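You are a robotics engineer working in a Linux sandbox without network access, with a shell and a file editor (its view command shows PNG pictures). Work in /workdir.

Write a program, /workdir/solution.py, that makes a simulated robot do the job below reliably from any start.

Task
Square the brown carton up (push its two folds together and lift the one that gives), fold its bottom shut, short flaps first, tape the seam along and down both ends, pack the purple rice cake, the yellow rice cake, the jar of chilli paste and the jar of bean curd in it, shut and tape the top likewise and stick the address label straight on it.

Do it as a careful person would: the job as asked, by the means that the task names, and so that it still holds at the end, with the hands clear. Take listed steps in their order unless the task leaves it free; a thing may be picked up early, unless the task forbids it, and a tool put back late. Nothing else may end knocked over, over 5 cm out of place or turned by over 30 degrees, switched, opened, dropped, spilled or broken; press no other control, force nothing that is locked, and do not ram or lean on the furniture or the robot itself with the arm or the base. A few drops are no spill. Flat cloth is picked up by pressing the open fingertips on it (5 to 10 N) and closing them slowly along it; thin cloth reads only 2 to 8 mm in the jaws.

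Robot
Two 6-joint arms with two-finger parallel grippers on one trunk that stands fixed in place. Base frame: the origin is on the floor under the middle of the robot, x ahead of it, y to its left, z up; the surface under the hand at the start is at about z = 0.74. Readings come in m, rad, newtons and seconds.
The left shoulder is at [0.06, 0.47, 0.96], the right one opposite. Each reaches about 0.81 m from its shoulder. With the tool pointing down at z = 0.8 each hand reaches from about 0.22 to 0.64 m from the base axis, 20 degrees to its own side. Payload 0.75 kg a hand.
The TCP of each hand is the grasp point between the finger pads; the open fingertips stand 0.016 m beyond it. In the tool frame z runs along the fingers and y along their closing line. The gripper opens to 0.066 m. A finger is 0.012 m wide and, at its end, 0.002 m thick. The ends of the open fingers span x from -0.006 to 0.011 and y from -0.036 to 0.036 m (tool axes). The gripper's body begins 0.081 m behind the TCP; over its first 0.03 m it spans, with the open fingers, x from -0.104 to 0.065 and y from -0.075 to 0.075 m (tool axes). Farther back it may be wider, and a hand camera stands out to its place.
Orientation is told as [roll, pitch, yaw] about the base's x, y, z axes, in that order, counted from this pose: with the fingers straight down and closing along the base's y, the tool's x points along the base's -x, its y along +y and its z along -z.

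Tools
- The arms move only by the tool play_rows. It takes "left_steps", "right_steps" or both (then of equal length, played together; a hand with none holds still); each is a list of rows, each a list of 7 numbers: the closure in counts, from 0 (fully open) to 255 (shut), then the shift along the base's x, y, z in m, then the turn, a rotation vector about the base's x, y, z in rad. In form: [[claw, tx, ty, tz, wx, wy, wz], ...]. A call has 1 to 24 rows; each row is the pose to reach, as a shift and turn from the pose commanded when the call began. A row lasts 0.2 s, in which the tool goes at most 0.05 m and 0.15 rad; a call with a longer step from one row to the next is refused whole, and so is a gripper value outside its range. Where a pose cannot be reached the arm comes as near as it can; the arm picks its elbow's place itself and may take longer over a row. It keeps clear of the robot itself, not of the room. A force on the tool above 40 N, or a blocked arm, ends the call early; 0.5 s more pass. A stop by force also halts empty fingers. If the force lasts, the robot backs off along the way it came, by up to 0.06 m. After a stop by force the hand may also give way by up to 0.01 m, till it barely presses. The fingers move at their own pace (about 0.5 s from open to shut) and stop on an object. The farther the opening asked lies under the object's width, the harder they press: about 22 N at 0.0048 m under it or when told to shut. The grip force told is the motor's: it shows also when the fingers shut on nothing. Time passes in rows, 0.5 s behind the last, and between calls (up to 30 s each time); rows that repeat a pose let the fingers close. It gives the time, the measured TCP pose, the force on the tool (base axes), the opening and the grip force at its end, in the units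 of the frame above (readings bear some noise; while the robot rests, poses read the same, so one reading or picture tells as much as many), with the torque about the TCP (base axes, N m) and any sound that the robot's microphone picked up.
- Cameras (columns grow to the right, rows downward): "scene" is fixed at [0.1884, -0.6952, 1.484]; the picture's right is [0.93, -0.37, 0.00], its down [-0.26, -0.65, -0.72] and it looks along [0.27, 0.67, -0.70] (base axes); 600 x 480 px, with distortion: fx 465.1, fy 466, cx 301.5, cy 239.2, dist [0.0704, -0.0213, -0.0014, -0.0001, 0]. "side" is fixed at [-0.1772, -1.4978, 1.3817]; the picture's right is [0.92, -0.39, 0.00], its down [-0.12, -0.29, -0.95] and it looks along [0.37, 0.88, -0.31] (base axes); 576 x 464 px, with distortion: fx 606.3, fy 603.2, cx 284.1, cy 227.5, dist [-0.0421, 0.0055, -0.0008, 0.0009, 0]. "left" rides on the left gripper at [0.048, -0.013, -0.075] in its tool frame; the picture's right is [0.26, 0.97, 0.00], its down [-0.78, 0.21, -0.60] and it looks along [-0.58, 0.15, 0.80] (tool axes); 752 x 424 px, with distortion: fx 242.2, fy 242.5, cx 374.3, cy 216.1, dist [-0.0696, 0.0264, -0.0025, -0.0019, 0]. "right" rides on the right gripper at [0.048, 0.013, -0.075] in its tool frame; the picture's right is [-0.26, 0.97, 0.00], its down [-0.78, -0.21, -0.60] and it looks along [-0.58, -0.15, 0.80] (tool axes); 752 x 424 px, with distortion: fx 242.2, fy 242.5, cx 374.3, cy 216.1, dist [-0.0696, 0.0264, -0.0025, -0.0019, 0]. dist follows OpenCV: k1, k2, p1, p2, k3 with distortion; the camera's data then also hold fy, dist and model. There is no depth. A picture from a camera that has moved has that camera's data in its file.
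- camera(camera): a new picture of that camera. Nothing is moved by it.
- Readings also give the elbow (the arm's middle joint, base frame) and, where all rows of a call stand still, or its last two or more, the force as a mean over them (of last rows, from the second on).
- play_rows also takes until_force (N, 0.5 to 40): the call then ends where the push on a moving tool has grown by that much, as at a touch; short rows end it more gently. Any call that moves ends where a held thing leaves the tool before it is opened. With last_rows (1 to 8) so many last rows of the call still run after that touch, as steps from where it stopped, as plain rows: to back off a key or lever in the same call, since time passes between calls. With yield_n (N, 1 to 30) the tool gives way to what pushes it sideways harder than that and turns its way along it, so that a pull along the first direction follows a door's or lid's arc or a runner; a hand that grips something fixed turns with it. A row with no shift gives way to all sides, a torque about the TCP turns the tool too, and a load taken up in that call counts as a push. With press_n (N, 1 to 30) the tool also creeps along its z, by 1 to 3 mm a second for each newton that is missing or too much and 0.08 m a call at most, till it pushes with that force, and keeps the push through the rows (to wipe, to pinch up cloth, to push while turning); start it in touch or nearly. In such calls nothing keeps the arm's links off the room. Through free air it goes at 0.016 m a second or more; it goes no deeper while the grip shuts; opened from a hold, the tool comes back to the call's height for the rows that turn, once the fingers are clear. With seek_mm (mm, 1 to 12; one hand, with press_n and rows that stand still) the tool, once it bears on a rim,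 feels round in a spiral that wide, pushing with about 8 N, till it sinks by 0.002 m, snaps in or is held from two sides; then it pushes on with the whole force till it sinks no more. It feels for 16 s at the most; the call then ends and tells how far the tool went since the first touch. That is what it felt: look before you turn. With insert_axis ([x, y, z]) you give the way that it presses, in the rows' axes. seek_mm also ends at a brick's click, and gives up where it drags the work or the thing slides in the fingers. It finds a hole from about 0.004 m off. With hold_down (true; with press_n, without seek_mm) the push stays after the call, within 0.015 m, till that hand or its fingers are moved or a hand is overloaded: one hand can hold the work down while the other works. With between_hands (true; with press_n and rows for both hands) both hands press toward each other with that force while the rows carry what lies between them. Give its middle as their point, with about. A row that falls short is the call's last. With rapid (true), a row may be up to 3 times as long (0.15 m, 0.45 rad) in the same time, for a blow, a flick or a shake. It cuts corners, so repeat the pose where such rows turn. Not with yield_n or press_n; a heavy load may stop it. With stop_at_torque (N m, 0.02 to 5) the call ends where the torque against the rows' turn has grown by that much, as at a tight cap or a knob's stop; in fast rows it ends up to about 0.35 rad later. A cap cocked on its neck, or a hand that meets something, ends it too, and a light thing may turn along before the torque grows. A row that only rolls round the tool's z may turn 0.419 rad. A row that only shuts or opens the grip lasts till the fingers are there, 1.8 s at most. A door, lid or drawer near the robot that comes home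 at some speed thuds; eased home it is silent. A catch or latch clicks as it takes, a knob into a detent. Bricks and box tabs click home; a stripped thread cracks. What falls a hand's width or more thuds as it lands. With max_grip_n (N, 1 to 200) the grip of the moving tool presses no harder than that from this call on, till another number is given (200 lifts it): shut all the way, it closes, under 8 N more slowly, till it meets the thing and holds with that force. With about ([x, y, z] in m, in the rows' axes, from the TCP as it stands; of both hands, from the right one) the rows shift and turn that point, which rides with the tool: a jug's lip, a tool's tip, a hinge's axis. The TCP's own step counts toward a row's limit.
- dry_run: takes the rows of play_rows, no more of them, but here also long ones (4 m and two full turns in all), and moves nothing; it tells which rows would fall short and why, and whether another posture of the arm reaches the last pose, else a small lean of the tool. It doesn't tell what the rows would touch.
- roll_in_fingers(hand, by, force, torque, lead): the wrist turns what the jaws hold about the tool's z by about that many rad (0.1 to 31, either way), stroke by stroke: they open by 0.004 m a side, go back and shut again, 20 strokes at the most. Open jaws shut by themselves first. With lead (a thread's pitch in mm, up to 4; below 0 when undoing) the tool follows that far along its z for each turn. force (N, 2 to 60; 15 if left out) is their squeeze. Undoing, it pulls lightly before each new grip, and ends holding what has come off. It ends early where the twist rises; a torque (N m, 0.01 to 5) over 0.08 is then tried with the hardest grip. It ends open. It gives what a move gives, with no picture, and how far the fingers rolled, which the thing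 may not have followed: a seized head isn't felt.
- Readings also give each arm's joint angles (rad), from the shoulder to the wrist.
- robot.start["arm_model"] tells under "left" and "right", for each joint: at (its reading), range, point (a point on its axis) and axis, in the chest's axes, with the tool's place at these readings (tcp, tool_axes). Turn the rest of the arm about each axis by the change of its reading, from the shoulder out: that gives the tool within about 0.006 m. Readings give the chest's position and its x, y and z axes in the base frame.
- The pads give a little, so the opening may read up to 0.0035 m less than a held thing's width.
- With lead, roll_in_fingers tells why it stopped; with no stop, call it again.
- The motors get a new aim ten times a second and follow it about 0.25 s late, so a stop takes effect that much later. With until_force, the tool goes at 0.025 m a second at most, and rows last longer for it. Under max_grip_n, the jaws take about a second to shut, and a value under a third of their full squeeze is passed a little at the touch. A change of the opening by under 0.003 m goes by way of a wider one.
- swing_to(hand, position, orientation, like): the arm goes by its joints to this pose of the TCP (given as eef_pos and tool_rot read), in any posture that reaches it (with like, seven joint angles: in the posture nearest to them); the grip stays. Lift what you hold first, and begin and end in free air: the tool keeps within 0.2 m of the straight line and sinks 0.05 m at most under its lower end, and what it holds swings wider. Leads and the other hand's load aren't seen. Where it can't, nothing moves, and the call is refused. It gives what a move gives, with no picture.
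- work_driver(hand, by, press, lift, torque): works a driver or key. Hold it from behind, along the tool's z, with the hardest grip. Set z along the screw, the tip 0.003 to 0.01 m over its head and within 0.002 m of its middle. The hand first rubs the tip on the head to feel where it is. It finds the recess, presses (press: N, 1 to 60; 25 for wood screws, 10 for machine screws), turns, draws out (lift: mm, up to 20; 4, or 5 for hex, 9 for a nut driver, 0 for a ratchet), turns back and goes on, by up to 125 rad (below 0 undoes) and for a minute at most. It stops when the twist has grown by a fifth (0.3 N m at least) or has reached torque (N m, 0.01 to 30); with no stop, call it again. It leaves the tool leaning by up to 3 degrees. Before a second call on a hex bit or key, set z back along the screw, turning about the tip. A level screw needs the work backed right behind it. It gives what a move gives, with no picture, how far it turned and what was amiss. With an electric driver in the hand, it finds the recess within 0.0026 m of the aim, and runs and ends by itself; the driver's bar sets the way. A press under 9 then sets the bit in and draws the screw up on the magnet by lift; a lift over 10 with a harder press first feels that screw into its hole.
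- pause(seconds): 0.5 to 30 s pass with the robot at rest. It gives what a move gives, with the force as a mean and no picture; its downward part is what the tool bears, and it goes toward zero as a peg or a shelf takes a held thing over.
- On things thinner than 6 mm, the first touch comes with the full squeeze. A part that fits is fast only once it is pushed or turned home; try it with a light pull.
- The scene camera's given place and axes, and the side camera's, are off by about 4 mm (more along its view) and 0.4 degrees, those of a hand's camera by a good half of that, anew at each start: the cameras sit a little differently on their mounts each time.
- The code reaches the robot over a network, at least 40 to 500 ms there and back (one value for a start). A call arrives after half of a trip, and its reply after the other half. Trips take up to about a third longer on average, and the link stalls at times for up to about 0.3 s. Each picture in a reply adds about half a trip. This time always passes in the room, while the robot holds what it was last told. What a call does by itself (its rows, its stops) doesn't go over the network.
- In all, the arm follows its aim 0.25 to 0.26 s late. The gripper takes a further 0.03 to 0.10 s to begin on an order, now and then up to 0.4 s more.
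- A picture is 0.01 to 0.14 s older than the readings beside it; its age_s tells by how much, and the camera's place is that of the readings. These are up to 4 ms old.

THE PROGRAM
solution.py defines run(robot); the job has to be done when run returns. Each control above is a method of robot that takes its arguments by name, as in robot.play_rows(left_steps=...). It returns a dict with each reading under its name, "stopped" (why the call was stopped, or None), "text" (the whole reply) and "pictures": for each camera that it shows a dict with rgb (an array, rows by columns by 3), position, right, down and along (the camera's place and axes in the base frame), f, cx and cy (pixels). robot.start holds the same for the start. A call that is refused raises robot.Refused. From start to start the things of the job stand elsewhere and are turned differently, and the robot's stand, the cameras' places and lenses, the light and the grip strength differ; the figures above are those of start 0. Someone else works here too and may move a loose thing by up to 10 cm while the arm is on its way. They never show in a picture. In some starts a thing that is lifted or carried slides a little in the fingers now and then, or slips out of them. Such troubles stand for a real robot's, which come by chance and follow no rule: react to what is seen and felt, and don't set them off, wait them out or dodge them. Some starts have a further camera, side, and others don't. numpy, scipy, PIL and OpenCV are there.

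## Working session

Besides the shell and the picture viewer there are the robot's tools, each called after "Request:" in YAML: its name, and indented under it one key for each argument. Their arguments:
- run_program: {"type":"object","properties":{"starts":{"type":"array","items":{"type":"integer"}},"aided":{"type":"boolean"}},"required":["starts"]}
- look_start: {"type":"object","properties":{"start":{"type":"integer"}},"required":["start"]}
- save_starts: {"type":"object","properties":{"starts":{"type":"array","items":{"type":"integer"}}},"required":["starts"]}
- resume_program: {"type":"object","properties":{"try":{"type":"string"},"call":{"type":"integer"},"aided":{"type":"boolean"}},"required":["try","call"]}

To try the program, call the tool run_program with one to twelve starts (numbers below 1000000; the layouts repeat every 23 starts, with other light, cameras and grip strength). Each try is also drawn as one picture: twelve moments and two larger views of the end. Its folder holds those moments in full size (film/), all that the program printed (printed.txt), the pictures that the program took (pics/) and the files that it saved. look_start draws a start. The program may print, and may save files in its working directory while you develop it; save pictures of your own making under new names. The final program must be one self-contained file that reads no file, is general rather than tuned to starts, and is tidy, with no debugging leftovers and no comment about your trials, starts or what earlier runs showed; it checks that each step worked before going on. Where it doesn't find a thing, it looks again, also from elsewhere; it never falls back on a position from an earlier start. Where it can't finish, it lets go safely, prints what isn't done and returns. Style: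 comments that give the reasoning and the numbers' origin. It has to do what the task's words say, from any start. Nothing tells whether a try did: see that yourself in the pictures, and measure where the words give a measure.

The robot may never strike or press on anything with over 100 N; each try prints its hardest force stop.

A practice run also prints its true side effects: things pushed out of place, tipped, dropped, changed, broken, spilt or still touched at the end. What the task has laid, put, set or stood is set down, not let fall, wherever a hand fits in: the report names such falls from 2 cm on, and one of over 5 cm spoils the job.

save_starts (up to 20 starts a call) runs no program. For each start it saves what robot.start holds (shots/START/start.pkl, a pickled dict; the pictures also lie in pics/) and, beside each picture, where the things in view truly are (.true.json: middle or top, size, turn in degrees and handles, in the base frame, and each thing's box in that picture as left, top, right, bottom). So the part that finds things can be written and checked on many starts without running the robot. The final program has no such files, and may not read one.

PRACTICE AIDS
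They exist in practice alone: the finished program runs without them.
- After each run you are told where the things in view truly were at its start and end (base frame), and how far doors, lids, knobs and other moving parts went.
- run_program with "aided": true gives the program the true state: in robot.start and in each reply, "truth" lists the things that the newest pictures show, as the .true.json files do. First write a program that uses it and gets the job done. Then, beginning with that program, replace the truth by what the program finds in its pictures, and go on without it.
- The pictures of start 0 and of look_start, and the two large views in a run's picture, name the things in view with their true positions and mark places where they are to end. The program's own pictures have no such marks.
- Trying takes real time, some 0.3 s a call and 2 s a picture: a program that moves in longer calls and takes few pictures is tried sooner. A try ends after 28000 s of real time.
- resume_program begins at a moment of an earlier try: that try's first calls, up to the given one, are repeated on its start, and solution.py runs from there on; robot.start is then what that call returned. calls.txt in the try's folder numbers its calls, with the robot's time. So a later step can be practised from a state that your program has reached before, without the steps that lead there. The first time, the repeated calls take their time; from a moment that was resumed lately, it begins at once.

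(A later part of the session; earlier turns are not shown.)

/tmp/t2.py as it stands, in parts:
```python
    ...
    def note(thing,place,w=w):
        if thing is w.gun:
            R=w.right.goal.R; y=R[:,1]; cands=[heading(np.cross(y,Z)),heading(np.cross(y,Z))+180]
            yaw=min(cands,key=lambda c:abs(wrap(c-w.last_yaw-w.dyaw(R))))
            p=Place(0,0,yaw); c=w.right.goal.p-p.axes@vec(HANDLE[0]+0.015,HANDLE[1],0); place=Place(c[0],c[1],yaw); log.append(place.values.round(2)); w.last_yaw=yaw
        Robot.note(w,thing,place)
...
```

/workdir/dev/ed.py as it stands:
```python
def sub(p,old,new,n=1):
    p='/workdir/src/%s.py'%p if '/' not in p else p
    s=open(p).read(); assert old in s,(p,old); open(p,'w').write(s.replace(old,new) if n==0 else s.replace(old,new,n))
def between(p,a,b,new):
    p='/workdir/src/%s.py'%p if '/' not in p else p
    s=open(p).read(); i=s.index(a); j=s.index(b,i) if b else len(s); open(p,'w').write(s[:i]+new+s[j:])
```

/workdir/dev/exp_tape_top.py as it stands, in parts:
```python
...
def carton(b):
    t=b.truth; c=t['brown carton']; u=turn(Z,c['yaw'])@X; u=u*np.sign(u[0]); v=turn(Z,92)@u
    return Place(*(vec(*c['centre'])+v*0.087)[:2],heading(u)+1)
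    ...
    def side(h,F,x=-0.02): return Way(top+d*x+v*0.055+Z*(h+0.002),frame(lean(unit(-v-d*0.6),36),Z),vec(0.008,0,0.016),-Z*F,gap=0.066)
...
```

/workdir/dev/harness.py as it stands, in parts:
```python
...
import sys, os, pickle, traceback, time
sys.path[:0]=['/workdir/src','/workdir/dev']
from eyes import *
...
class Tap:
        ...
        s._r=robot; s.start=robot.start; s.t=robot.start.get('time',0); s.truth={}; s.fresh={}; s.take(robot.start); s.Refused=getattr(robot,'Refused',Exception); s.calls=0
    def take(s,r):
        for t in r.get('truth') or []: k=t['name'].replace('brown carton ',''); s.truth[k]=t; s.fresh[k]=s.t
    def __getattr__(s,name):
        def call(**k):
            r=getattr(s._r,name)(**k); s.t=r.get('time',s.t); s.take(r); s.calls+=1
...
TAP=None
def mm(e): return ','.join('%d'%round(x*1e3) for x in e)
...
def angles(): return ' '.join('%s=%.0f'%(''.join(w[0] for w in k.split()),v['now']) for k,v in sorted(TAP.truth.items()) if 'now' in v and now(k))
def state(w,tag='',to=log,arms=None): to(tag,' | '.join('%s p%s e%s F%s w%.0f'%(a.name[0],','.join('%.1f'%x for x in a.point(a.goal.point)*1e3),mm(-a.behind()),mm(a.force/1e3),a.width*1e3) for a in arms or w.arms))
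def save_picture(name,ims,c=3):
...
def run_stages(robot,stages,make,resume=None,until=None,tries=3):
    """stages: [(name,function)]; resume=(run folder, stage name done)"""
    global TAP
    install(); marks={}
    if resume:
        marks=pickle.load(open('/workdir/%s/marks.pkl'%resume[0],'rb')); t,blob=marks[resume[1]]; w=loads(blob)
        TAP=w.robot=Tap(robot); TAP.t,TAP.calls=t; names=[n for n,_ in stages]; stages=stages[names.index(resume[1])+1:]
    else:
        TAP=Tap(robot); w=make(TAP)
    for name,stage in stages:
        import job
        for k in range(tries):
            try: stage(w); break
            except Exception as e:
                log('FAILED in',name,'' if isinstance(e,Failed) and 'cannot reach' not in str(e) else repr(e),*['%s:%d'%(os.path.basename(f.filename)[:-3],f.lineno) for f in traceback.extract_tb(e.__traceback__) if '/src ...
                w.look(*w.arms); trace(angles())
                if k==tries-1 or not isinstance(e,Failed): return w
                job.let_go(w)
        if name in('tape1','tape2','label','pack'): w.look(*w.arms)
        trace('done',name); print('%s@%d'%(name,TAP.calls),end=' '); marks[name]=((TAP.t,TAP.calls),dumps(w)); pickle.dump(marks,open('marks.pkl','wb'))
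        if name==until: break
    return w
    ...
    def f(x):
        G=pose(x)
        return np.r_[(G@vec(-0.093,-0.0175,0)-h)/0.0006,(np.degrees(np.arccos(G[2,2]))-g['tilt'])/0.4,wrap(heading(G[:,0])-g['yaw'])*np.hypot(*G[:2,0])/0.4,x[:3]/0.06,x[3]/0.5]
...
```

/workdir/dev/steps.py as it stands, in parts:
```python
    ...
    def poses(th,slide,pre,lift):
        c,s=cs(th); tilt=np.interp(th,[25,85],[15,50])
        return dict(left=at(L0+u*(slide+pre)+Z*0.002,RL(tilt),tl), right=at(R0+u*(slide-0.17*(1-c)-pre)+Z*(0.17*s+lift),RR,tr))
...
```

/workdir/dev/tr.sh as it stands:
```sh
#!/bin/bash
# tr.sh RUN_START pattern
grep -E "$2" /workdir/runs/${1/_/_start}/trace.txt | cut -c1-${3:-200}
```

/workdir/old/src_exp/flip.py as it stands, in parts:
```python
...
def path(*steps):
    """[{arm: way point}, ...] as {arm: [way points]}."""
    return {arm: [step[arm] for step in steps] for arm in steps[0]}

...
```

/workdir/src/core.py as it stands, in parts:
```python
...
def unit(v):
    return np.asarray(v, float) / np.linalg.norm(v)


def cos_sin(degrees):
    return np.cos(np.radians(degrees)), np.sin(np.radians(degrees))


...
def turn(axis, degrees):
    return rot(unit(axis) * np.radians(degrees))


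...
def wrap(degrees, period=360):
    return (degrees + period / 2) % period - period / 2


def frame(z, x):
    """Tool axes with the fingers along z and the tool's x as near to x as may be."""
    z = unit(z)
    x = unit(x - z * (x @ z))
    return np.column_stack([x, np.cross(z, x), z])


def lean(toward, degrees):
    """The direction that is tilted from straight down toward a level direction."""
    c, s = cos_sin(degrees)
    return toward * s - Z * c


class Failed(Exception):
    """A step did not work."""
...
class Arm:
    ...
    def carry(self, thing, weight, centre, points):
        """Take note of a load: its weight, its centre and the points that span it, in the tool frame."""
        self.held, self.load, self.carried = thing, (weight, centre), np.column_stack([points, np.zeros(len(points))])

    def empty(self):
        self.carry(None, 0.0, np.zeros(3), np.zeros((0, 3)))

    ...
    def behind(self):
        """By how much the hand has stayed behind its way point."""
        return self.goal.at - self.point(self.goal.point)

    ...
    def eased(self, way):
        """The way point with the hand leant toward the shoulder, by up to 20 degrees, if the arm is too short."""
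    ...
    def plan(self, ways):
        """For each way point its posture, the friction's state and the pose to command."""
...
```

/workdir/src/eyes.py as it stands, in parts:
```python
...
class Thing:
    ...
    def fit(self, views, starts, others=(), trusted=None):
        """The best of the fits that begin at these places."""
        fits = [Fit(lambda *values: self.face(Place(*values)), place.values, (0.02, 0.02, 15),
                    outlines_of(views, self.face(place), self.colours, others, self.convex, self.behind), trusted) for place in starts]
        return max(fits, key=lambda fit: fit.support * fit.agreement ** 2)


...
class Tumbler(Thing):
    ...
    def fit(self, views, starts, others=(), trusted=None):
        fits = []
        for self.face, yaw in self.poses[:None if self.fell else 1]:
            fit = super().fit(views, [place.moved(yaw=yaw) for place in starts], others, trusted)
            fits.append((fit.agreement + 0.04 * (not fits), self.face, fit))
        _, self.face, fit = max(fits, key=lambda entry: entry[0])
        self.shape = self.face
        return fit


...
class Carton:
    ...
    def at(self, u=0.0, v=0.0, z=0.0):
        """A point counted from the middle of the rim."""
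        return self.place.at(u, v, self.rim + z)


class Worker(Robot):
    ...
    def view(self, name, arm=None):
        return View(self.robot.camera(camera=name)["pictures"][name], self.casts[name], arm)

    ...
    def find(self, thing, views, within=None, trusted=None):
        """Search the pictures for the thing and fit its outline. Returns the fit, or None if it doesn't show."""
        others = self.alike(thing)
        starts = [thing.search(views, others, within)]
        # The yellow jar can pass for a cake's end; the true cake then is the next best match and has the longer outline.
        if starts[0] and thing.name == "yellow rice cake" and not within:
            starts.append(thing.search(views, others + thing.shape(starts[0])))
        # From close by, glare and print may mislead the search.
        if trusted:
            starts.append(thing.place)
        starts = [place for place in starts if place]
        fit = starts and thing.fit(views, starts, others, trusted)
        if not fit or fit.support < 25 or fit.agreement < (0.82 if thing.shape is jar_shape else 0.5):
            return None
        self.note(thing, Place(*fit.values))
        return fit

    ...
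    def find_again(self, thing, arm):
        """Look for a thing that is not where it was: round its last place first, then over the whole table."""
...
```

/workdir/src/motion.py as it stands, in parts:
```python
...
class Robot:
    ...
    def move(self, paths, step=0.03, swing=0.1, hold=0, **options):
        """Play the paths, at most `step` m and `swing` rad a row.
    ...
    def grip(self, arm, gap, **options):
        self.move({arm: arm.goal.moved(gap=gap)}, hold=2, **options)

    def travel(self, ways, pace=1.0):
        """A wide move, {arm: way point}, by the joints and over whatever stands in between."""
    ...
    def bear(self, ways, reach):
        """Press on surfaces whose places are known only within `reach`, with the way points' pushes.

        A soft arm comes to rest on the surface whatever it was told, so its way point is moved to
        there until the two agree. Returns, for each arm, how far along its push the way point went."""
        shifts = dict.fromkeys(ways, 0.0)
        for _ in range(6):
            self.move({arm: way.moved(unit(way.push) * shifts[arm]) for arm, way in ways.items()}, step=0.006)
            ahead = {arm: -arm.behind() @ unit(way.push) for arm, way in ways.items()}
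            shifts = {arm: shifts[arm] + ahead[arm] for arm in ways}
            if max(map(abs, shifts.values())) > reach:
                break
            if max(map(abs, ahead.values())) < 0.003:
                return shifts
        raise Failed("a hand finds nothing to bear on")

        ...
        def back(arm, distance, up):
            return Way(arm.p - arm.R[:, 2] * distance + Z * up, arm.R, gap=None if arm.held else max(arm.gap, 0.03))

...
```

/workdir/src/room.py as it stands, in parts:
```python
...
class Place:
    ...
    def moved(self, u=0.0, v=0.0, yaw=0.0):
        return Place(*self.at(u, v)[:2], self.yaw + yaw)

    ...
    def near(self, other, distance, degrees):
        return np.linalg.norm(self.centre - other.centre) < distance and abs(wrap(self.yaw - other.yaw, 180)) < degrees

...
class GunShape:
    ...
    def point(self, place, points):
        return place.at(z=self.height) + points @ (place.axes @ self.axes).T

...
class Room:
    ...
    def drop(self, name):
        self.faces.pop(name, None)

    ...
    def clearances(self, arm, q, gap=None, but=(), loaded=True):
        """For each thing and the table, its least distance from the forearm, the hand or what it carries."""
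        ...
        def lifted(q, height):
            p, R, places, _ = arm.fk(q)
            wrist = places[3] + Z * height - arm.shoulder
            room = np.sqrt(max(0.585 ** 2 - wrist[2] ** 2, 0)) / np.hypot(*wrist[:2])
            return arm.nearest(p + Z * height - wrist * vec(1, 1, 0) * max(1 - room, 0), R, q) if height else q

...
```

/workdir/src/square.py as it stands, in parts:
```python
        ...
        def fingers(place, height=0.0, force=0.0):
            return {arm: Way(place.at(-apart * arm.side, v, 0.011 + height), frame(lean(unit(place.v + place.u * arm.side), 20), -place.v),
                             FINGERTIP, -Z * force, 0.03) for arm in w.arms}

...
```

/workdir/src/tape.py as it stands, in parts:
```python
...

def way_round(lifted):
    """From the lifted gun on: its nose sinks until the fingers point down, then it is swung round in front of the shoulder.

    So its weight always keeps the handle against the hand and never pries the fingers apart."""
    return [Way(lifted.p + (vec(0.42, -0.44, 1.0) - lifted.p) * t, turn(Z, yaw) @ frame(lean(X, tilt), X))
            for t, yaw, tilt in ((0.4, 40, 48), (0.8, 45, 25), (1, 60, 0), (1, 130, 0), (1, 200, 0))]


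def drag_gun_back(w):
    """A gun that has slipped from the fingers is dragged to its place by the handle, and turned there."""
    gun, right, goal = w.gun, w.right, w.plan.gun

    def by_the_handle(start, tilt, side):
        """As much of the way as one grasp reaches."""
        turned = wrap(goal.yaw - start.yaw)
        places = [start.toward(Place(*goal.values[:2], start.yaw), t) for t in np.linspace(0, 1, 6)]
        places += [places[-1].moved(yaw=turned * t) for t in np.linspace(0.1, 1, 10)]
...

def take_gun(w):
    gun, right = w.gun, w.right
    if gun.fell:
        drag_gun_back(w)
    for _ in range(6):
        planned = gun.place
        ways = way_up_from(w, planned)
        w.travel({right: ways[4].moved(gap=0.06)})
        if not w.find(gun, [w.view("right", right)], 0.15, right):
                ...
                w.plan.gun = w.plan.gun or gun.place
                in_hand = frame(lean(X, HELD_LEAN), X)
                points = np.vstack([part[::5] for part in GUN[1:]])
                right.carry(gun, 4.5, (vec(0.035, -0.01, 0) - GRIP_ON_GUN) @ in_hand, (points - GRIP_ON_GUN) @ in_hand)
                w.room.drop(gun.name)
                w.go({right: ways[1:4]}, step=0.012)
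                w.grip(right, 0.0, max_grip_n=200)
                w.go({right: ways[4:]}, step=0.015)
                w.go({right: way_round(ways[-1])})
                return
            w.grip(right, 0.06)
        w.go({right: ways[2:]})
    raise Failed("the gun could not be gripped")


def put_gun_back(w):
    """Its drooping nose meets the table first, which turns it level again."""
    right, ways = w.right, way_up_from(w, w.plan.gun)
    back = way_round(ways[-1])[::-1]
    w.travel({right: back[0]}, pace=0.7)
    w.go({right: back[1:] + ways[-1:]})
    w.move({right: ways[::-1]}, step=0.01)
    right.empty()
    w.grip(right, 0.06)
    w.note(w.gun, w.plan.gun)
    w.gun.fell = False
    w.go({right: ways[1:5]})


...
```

View /workdir/pics/t.png

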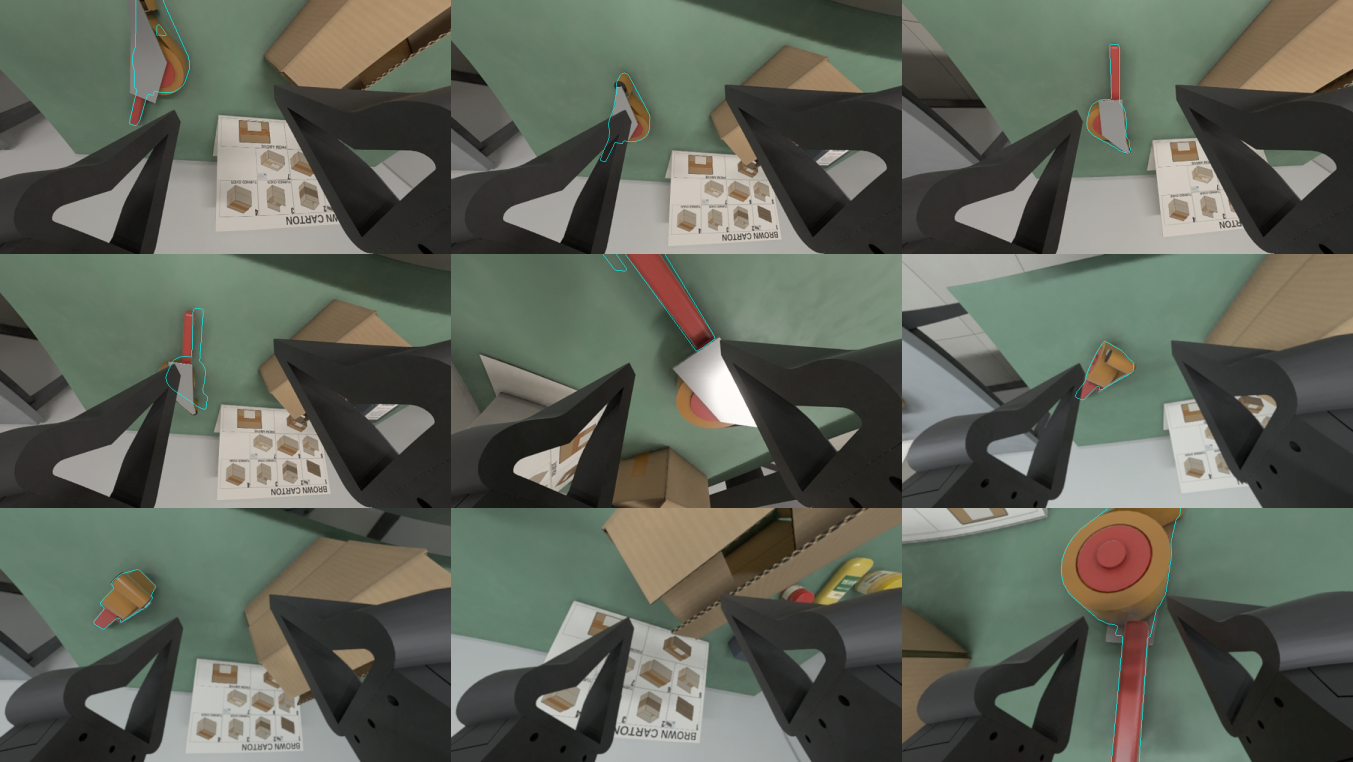

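```bash
cd /workdir && cat > /tmp/e.py <<'E'
import sys; sys.path.insert(0,'/workdir/dev')
from ed import *
between('tape','def way_round(lifted):','def take_gun(w):','''def way_round(w, lifted):
    """From the lifted gun on: its nose sinks until the fingers point down, then it is swung round low beside the carton.

    So its weight always keeps the handle against the hand and never pries the fingers apart."""
    pivot = vec(0.42, np.clip(w.carton.place.centre[1] - 0.335, -0.45, -0.39), 0.96)
    return [Way(lifted.p + (pivot - lifted.p) * t, turn(Z, yaw) @ frame(lean(X, tilt), X))
            for t, yaw, tilt in ((0.4, 40, 48), (0.8, 45, 25), (1, 60, 0), (1, 130, 0), (1, 200, 0))]


def first_possible(w, paths):
    """The first of these paths at the gun that the right hand can follow without touching anything else."""
    for ways in paths:
        ways = [w.right.eased(way) for way in ways]
        postures = w.right.postures(ways, 0.03)
        if len(postures) == len(ways) and min(w.room.clearances(w.right, q, 0.05, [w.gun.name]).min() for q in postures) > 0:
            return ways
    raise Failed("the gun lies out of reach")


def tip_gun_over(w):
    """A gun that stands on its edge falls onto its plate when the top of its roll is pushed that way."""
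    gun = w.gun
    toward = gun.place.v * np.sign(gun.shape.roll)
    top = gun.shape.point(gun.place, ROLL) + Z * 0.03
    ways = first_possible(w, ([Way(top + toward * along + Z * up, frame(lean(toward, tilt), turn(Z, yaw) @ -X), FINGERTIP, gap=0.0)
                               for along, up in ((-0.06, 0.06), (-0.06, 0), (0.045, 0), (0.045, 0.06))]
                              for tilt, yaw in itertools.product((10, -10, 30), (0, 60, -60))))
    w.travel({w.right: ways[0]})
    w.move({w.right: ways[1:]}, step=0.012)
    gun.shape = gun_shape


def lay_gun_at_its_place(w):
    """Lifted by the end of its handle in a light grip, the gun hangs; from there it is laid down on its plate."""
    gun, right, goal = w.gun, w.right, w.plan.gun
    # -1 if it lies on its hub: it then goes end over end.
    face = cos_sin(gun.shape.roll)[0]

    def raised(place, angle, tilt, face=1.0):
        """The gun turns about its nose, 0.15 m ahead of its middle and 0.285 m from the fingers."""
        c, s = cos_sin(angle)
        return Way(place.at(0.15 - 0.285 * c + GUN_HEIGHT * s, HANDLE[1] * face, 0.285 * s + GUN_HEIGHT * c),
                   place.axes @ frame(lean(X, tilt), -X * face))

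    def lifting(place):
        return first_possible(w, ([Way(way.p, turn(Z, askew) @ way.R) for angle in range(0, 91, 15)
                                   for way in [raised(place, angle, tilt * (1 - angle / 90), face)]]
                                  for askew, tilt in itertools.product((0, 12, -12), (0, 20, -20, 35, -35))))

    shape, seen = gun.shape, gun.place
    w.travel({right: lifting(seen)[0].moved(Z * 0.1, gap=0.06)})
    if not w.find(gun, [w.view("right", right)], 0.03, right) or gun.shape is not shape or not gun.place.near(seen, 0.03, 15):
        gun.shape, gun.place = shape, seen
    up = lifting(gun.place)
    w.go({right: up[0].moved(Z * 0.05)}, within=0.003)
    w.move({right: up[0]}, step=0.012)
    w.move({right: up[0].moved(gap=0.0)}, hold=4, max_grip_n=12)
    if right.width > 0.012:
        right.carry(gun, 3.0, np.zeros(3), box(Z * 0.19, np.eye(3), (0.06, 0.12, 0.19)))
        w.room.drop(gun.name)
        w.move({right: up + [up[-1].moved(Z * 0.03)]}, step=0.02)
        # It is laid down where the arm reaches high enough, and then pushed along.
        start = goal.moved(u=0.46 - goal.centre[0])
        down = [raised(start, angle, angle / 3) for angle in range(90, -1, -15)]
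        w.travel({right: down[0].moved(Z * 0.03)}, pace=0.6)
        w.move({right: down + [raised(max(start, goal, key=lambda place: place.centre[0]), 0, 0)]}, step=0.02)
        right.empty()
        gun.shape = gun_shape
        w.note(gun, goal)
    w.grip(right, 0.06, max_grip_n=200)
    w.go({right: right.goal.moved(Z * 0.08)})


def right_the_gun(w):
    """A gun that has slipped from the fingers may lie anywhere and on any side."""
    gun, goal = w.gun, w.plan.gun
    for _ in range(6):
        w.find_again(gun, w.right)
        if gun.shape is gun_shape and gun.place.near(goal, 0.05, 180) and abs(wrap(goal.yaw - gun.place.yaw)) < 12:
            gun.fell = False
            return
        if abs(gun.shape.roll) == 90:
            tip_gun_over(w)
        else:
            lay_gun_at_its_place(w)
    raise Failed("the gun could not be laid at its place")


''')
sub('tape','drag_gun_back(w)','right_the_gun(w)',0)
sub('tape','w.go({right: way_round(ways[-1])})','w.go({right: way_round(w, ways[-1])}, swing=0.13)')
sub('tape','back = way_round(ways[-1])[::-1]','back = way_round(w, ways[-1])[::-1]')
sub('tape','w.go({right: back[1:] + ways[-1:]})','w.go({right: back[1:] + ways[-1:]}, swing=0.13)')
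sub('tape','''    w.note(w.gun, w.plan.gun)
    w.gun.fell = False
''','''    w.note(w.gun, w.plan.gun)
''')
sub('eyes','''        if not fit or fit.support < 25 or fit.agreement < (0.82 if thing.shape is jar_shape else 0.5):''',
'''        # A small round outline fits much that is no jar, and a part of the gun fits several of its poses.
        enough = 0.82 if thing.shape is jar_shape else 0.75 if thing is self.gun and thing.fell else 0.5
        if not fit or fit.support < 25 or fit.agreement < enough:''')
sub('eyes','''        fits = []
        for self.face, yaw in self.poses''','''        """Where two poses fit alike, it lies as was thought."""
        fits = []
        for self.face, yaw in self.poses''')
sub('eyes','fit.agreement + 0.04 * (not fits)','fit.agreement + 0.04 * (self.face is self.shape)')
sub('motion','''there until the two agree. Returns, for each arm, how far along its push the way point went."""
        shifts = dict.fromkeys(ways, 0.0)
''','''there until the two agree, or until a held tool begins to pry the fingers apart.
        Returns, for each arm, how far along its push the way point went."""
        shifts = dict.fromkeys(ways, 0.0)
        widest = {arm: arm.width + 0.0013 if arm.held else np.inf for arm in ways}
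''')
sub('motion','ahead = {arm: -arm.behind() @ unit(way.push) for','ahead = {arm: -arm.behind() @ unit(way.push) * (arm.width < widest[arm]) for')
sub('/workdir/dev/harness.py',"mm(a.force/1e3),a.width*1e3)","mm(a.force/1e3),a.width*1e3)+(' g%.0f'%TAP.grip[a.name] if a.held else '')")
sub('/workdir/dev/harness.py',"    def take(s,r):\n","    grip={}\n    def take(s,r):\n        s.grip.update({k:r[k+'_grip_force'] for k in ('left','right') if k+'_grip_force' in r})\n")
sub('/workdir/dev/harness.py',"if resume:\n","if resume:\n        resume,prepare=resume[:2],resume[2:]\n")
sub('/workdir/dev/harness.py',"stages=stages[names.index(resume[1])+1:]\n","stages=stages[names.index(resume[1])+1:]\n        for f in prepare: f(w)\n")
E
python3 /tmp/e.py; dev/tr.sh 091_59 'carton \[|fold_top|fold_long|leave_long' 210 | awk '$1>960 && $1<1130' | cut -c1-200 | head -48
```

```text
 967 #510 fold_top:209 l p360.1,45.2,878.8 e1,1,-3 F3,-2,-1 w9
 973 #511 fold_long_flaps:43 l p465.4,126.1,938.3 e-2,0,-3 F0,-2,2 w60
 974 #512 fold_long_flaps:44 l p459.6,119.6,916.1 e-1,1,-1 F1,0,2 w60
 976 #513 fold_long_flaps:46 l p433.1,84.9,913.7 e4,7,-7 F8,2,-1 w60
 977 #514 fold_long_flaps:46 l p429.7,80.5,912.6 e10,14,-2 F7,7,4 w60
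 978 #515 fold_long_flaps:46 l p420.9,66.7,905.1 e9,12,1 F6,4,4 w60
 980 #516 fold_long_flaps:46 l p410.2,49.9,870.8 e10,10,14 F2,9,25 w61
 982 #517 fold_top:213 r p486.3,-144.5,896.2 e0,-2,-4 F-1,0,-2 w66
 988 #519 fold_long_flaps:43 r p294.2,-97.5,940.3 e0,-2,-1 F0,0,2 w60
 990 #520 fold_long_flaps:44 r p298.6,-89.1,907.7 e-1,-1,-2 F0,0,2 w60
 992 #521 fold_long_flaps:46 r p342.9,-32.8,915.7 e-1,-2,-5 F-5,-5,-1 w60
 993 #522 fold_long_flaps:46 r p351.0,-21.3,908.7 e-3,-2,-6 F-5,-7,0 w60
 994 #523 fold_long_flaps:46 r p358.3,-11.7,898.5 e-4,-4,-6 F-7,-8,2 w60
 996 #524 fold_long_flaps:46 r p371.0,6.4,863.6 e-3,-1,7 F-6,-9,19 w60
1006 #526 leave_long_flaps:53 l p457.9,117.1,935.4 e-1,1,-1 F-5,2,-1 w60 | r p315.8,-68.3,933.5 e1,0,-3 F2,3,0 w60
1011 carton [0.407 0.006] [-36.  -0.  90.  90.  52.  -0.] 431/0.92 true u3 v-8 yaw0 tilt90 btf=53 bw=90 fbf=90 ftf=52 ltf=88 lw=90 rbf=90 rtf=88 rw=90
1011 carton [0.407 0.008] [-36.  -0.  90.  90.  53. -15.] 486/0.75 true u3 v-9 yaw-0 tilt90 btf=53 bw=90 fbf=90 ftf=52 ltf=88 lw=90 rbf=90 rtf=88 rw=90
1017 #531 fold_long_flaps:43 r p309.1,-68.9,940.2 e0,-1,-1 F0,0,2 w60
1018 #532 fold_long_flaps:44 r p314.2,-62.2,915.3 e0,-2,-3 F-1,-1,1 w60
1019 #533 fold_long_flaps:44 r p315.3,-58.9,918.1 e1,1,0 F0,0,-1 w60
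1020 #534 fold_long_flaps:46 r p339.2,-25.5,921.4 e1,2,1 F-2,-3,0 w60
1022 #535 fold_long_flaps:46 r p348.3,-14.2,914.8 e1,1,0 F-2,-3,0 w60
1023 #536 fold_long_flaps:46 r p355.1,-3.3,902.6 e0,1,-2 F-3,-4,-1 w60
1025 #537 fold_long_flaps:46 r p366.8,12.7,863.9 e1,1,7 F-5,-6,16 w60
1030 #538 fold_long_flaps:43 l p456.7,138.2,939.3 e-1,1,-2 F1,-1,0 w60
1031 #539 fold_long_flaps:44 l p451.1,130.3,914.3 e0,1,-2 F1,-1,1 w60
1033 #540 fold_long_flaps:46 l p406.1,74.7,914.9 e-13,-10,-6 F4,-2,-1 w60
1034 #541 fold_long_flaps:46 l p397.3,62.7,908.0 e-13,-10,-7 F4,-3,0 w60
1036 #542 fold_long_flaps:46 l p394.1,57.2,898.2 e-8,-4,-6 F3,-2,1 w60
1038 #543 fold_long_flaps:46 l p390.8,48.7,870.3 e0,3,14 F-2,8,26 w62
1048 #545 leave_long_flaps:53 l p445.6,123.3,935.0 e-2,0,-2 F-4,2,0 w60 | r p311.1,-65.5,936.1 e1,1,0 F2,2,1 w60
1053 carton [0.409 0.007] [-37.   0.  90.  90.  52.  -0.] 440/0.92 true u2 v-7 yaw1 tilt90 btf=53 bw=90 fbf=90 ftf=52 ltf=88 lw=90 rbf=90 rtf=88 rw=90
1053 carton [0.409 0.01 ] [-37.  -0.  90.  90.  54. -10.] 495/0.76 true u2 v-10 yaw1 tilt90 btf=53 bw=90 fbf=90 ftf=52 ltf=88 lw=90 rbf=90 rtf=88 rw=90
1058 #550 fold_long_flaps:43 r p310.9,-65.8,940.1 e1,-1,-1 F-1,0,1 w60
1059 #551 fold_long_flaps:44 r p315.9,-57.2,917.5 e0,-1,-1 F0,-1,2 w60
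1061 #552 fold_long_flaps:46 r p340.8,-23.5,920.2 e1,1,0 F-3,-3,0 w60
1062 #553 fold_long_flaps:46 r p349.0,-12.7,912.9 e0,0,-2 F-2,-3,0 w60
1064 #554 fold_long_flaps:46 r p357.2,-2.2,900.3 e0,-1,-4 F-2,-3,0 w60
1066 #555 fold_long_flaps:46 r p368.3,13.6,864.1 e0,-1,8 F-5,-6,18 w60
1071 #556 fold_long_flaps:43 l p455.6,134.6,939.8 e-3,-1,-2 F1,0,0 w60
1072 #557 fold_long_flaps:44 l p451.5,127.8,916.0 e-1,1,-2 F0,0,1 w60
1074 #558 fold_long_flaps:46 l p409.6,75.4,917.2 e-13,-11,-3 F4,-3,-1 w60
1075 #559 fold_long_flaps:46 l p399.5,64.6,908.7 e-14,-10,-6 F5,-2,-1 w60
1076 #560 fold_long_flaps:46 l p397.2,60.4,898.3 e-8,-3,-6 F4,-1,1 w60
1078 #561 fold_long_flaps:46 l p393.7,51.6,870.4 e0,4,14 F-3,10,26 w62
1088 #563 leave_long_flaps:53 l p449.2,126.5,934.9 e-2,1,-2 F-3,2,0 w60 | r p312.0,-62.6,933.8 e0,0,-3 F2,3,-1 w60
1093 carton [0.41  0.009] [-38.   0.  90.  90.  52.  -0.] 437/0.92 true u2 v-5 yaw1 tilt90 btf=53 bw=90 fbf=90 ftf=52 ltf=88 lw=90 rbf=90 rtf=88 rw=90
1093 carton [0.411 0.012] [-38.  -0.  90.  90.  54. -14.] 504/0.77 true u3 v-8 yaw1 tilt90 btf=53 bw=90 fbf=90 ftf=52 ltf=88 lw=90 rbf=90 rtf=88 rw=90
```

```bash
cd /workdir && ls && ls src dev && wc -l src/*.py && cat dev/res.sh && cat dev/stub.py
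```

```text
dev
old
pics
runs
shots
solution.py
src
start0
summ.py
dev:
__pycache__
abench.py
build.py
cam.py
cbench.py
chroma.py
cracks.py
crop.py
cset.py
dbg.py
dry.py
dryall.sh
ed.py
exp_tape_top.py
fitarm.py
flip3.py
flipik.py
handerr.py
harness.py
kin.py
last.sh
layout_0.pkl
layout_1.pkl
layout_10.pkl
layout_11.pkl
layout_12.pkl
layout_13.pkl
layout_14.pkl
layout_15.pkl
layout_16.pkl
layout_17.pkl
layout_18.pkl
layout_19.pkl
layout_2.pkl
layout_20.pkl
layout_21.pkl
layout_22.pkl
layout_3.pkl
layout_4.pkl
layout_5.pkl
layout_6.pkl
layout_7.pkl
layout_8.pkl
layout_9.pkl
layouts.py
lib.py
m.py
margins.py
orthos.py
overlay.py
pr.sh
res.sh
resume.txt
sbench.py
show.py
slips.py
spreads.py
stages.py
steps.py
stroke.py
stub.py
t_fallen.py
t_flat.py
t_survey.py
tail.py
tapes.py
topview.py
tr.sh
truth.py
vis.py
walls.py
watch.py

src:
__pycache__
core.py
eyes.py
fold.py
goods.py
header.txt
job.py
label.py
motion.py
pack.py
room.py
sight.py
square.py
tape.py
   258 src/core.py
   386 src/eyes.py
   262 src/fold.py
   206 src/goods.py
    44 src/job.py
   112 src/label.py
   150 src/motion.py
    50 src/pack.py
   227 src/room.py
   189 src/sight.py
   276 src/square.py
   368 src/tape.py
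  2528 total
#!/bin/bash
# res.sh RUN_START stage_done until [tries]: writes the stub for a resumed run and prints the call number
cat > /workdir/solution.py <<F
import sys; sys.path.insert(0,'/workdir/dev')
from watch import *
def run(robot):
    watch()
    run_stages(robot,STAGES,Worker,resume=('runs/${1/_/_start}','$2'),until='$3',tries=${4:-1})
F
grep -o "$2@[0-9]*" /workdir/runs/${1/_/_start}/printed.txt
import sys; sys.path.insert(0,'/workdir/dev')
from watch import *
def run(robot):
    watch()
    run_stages(robot,STAGES,Worker)
```

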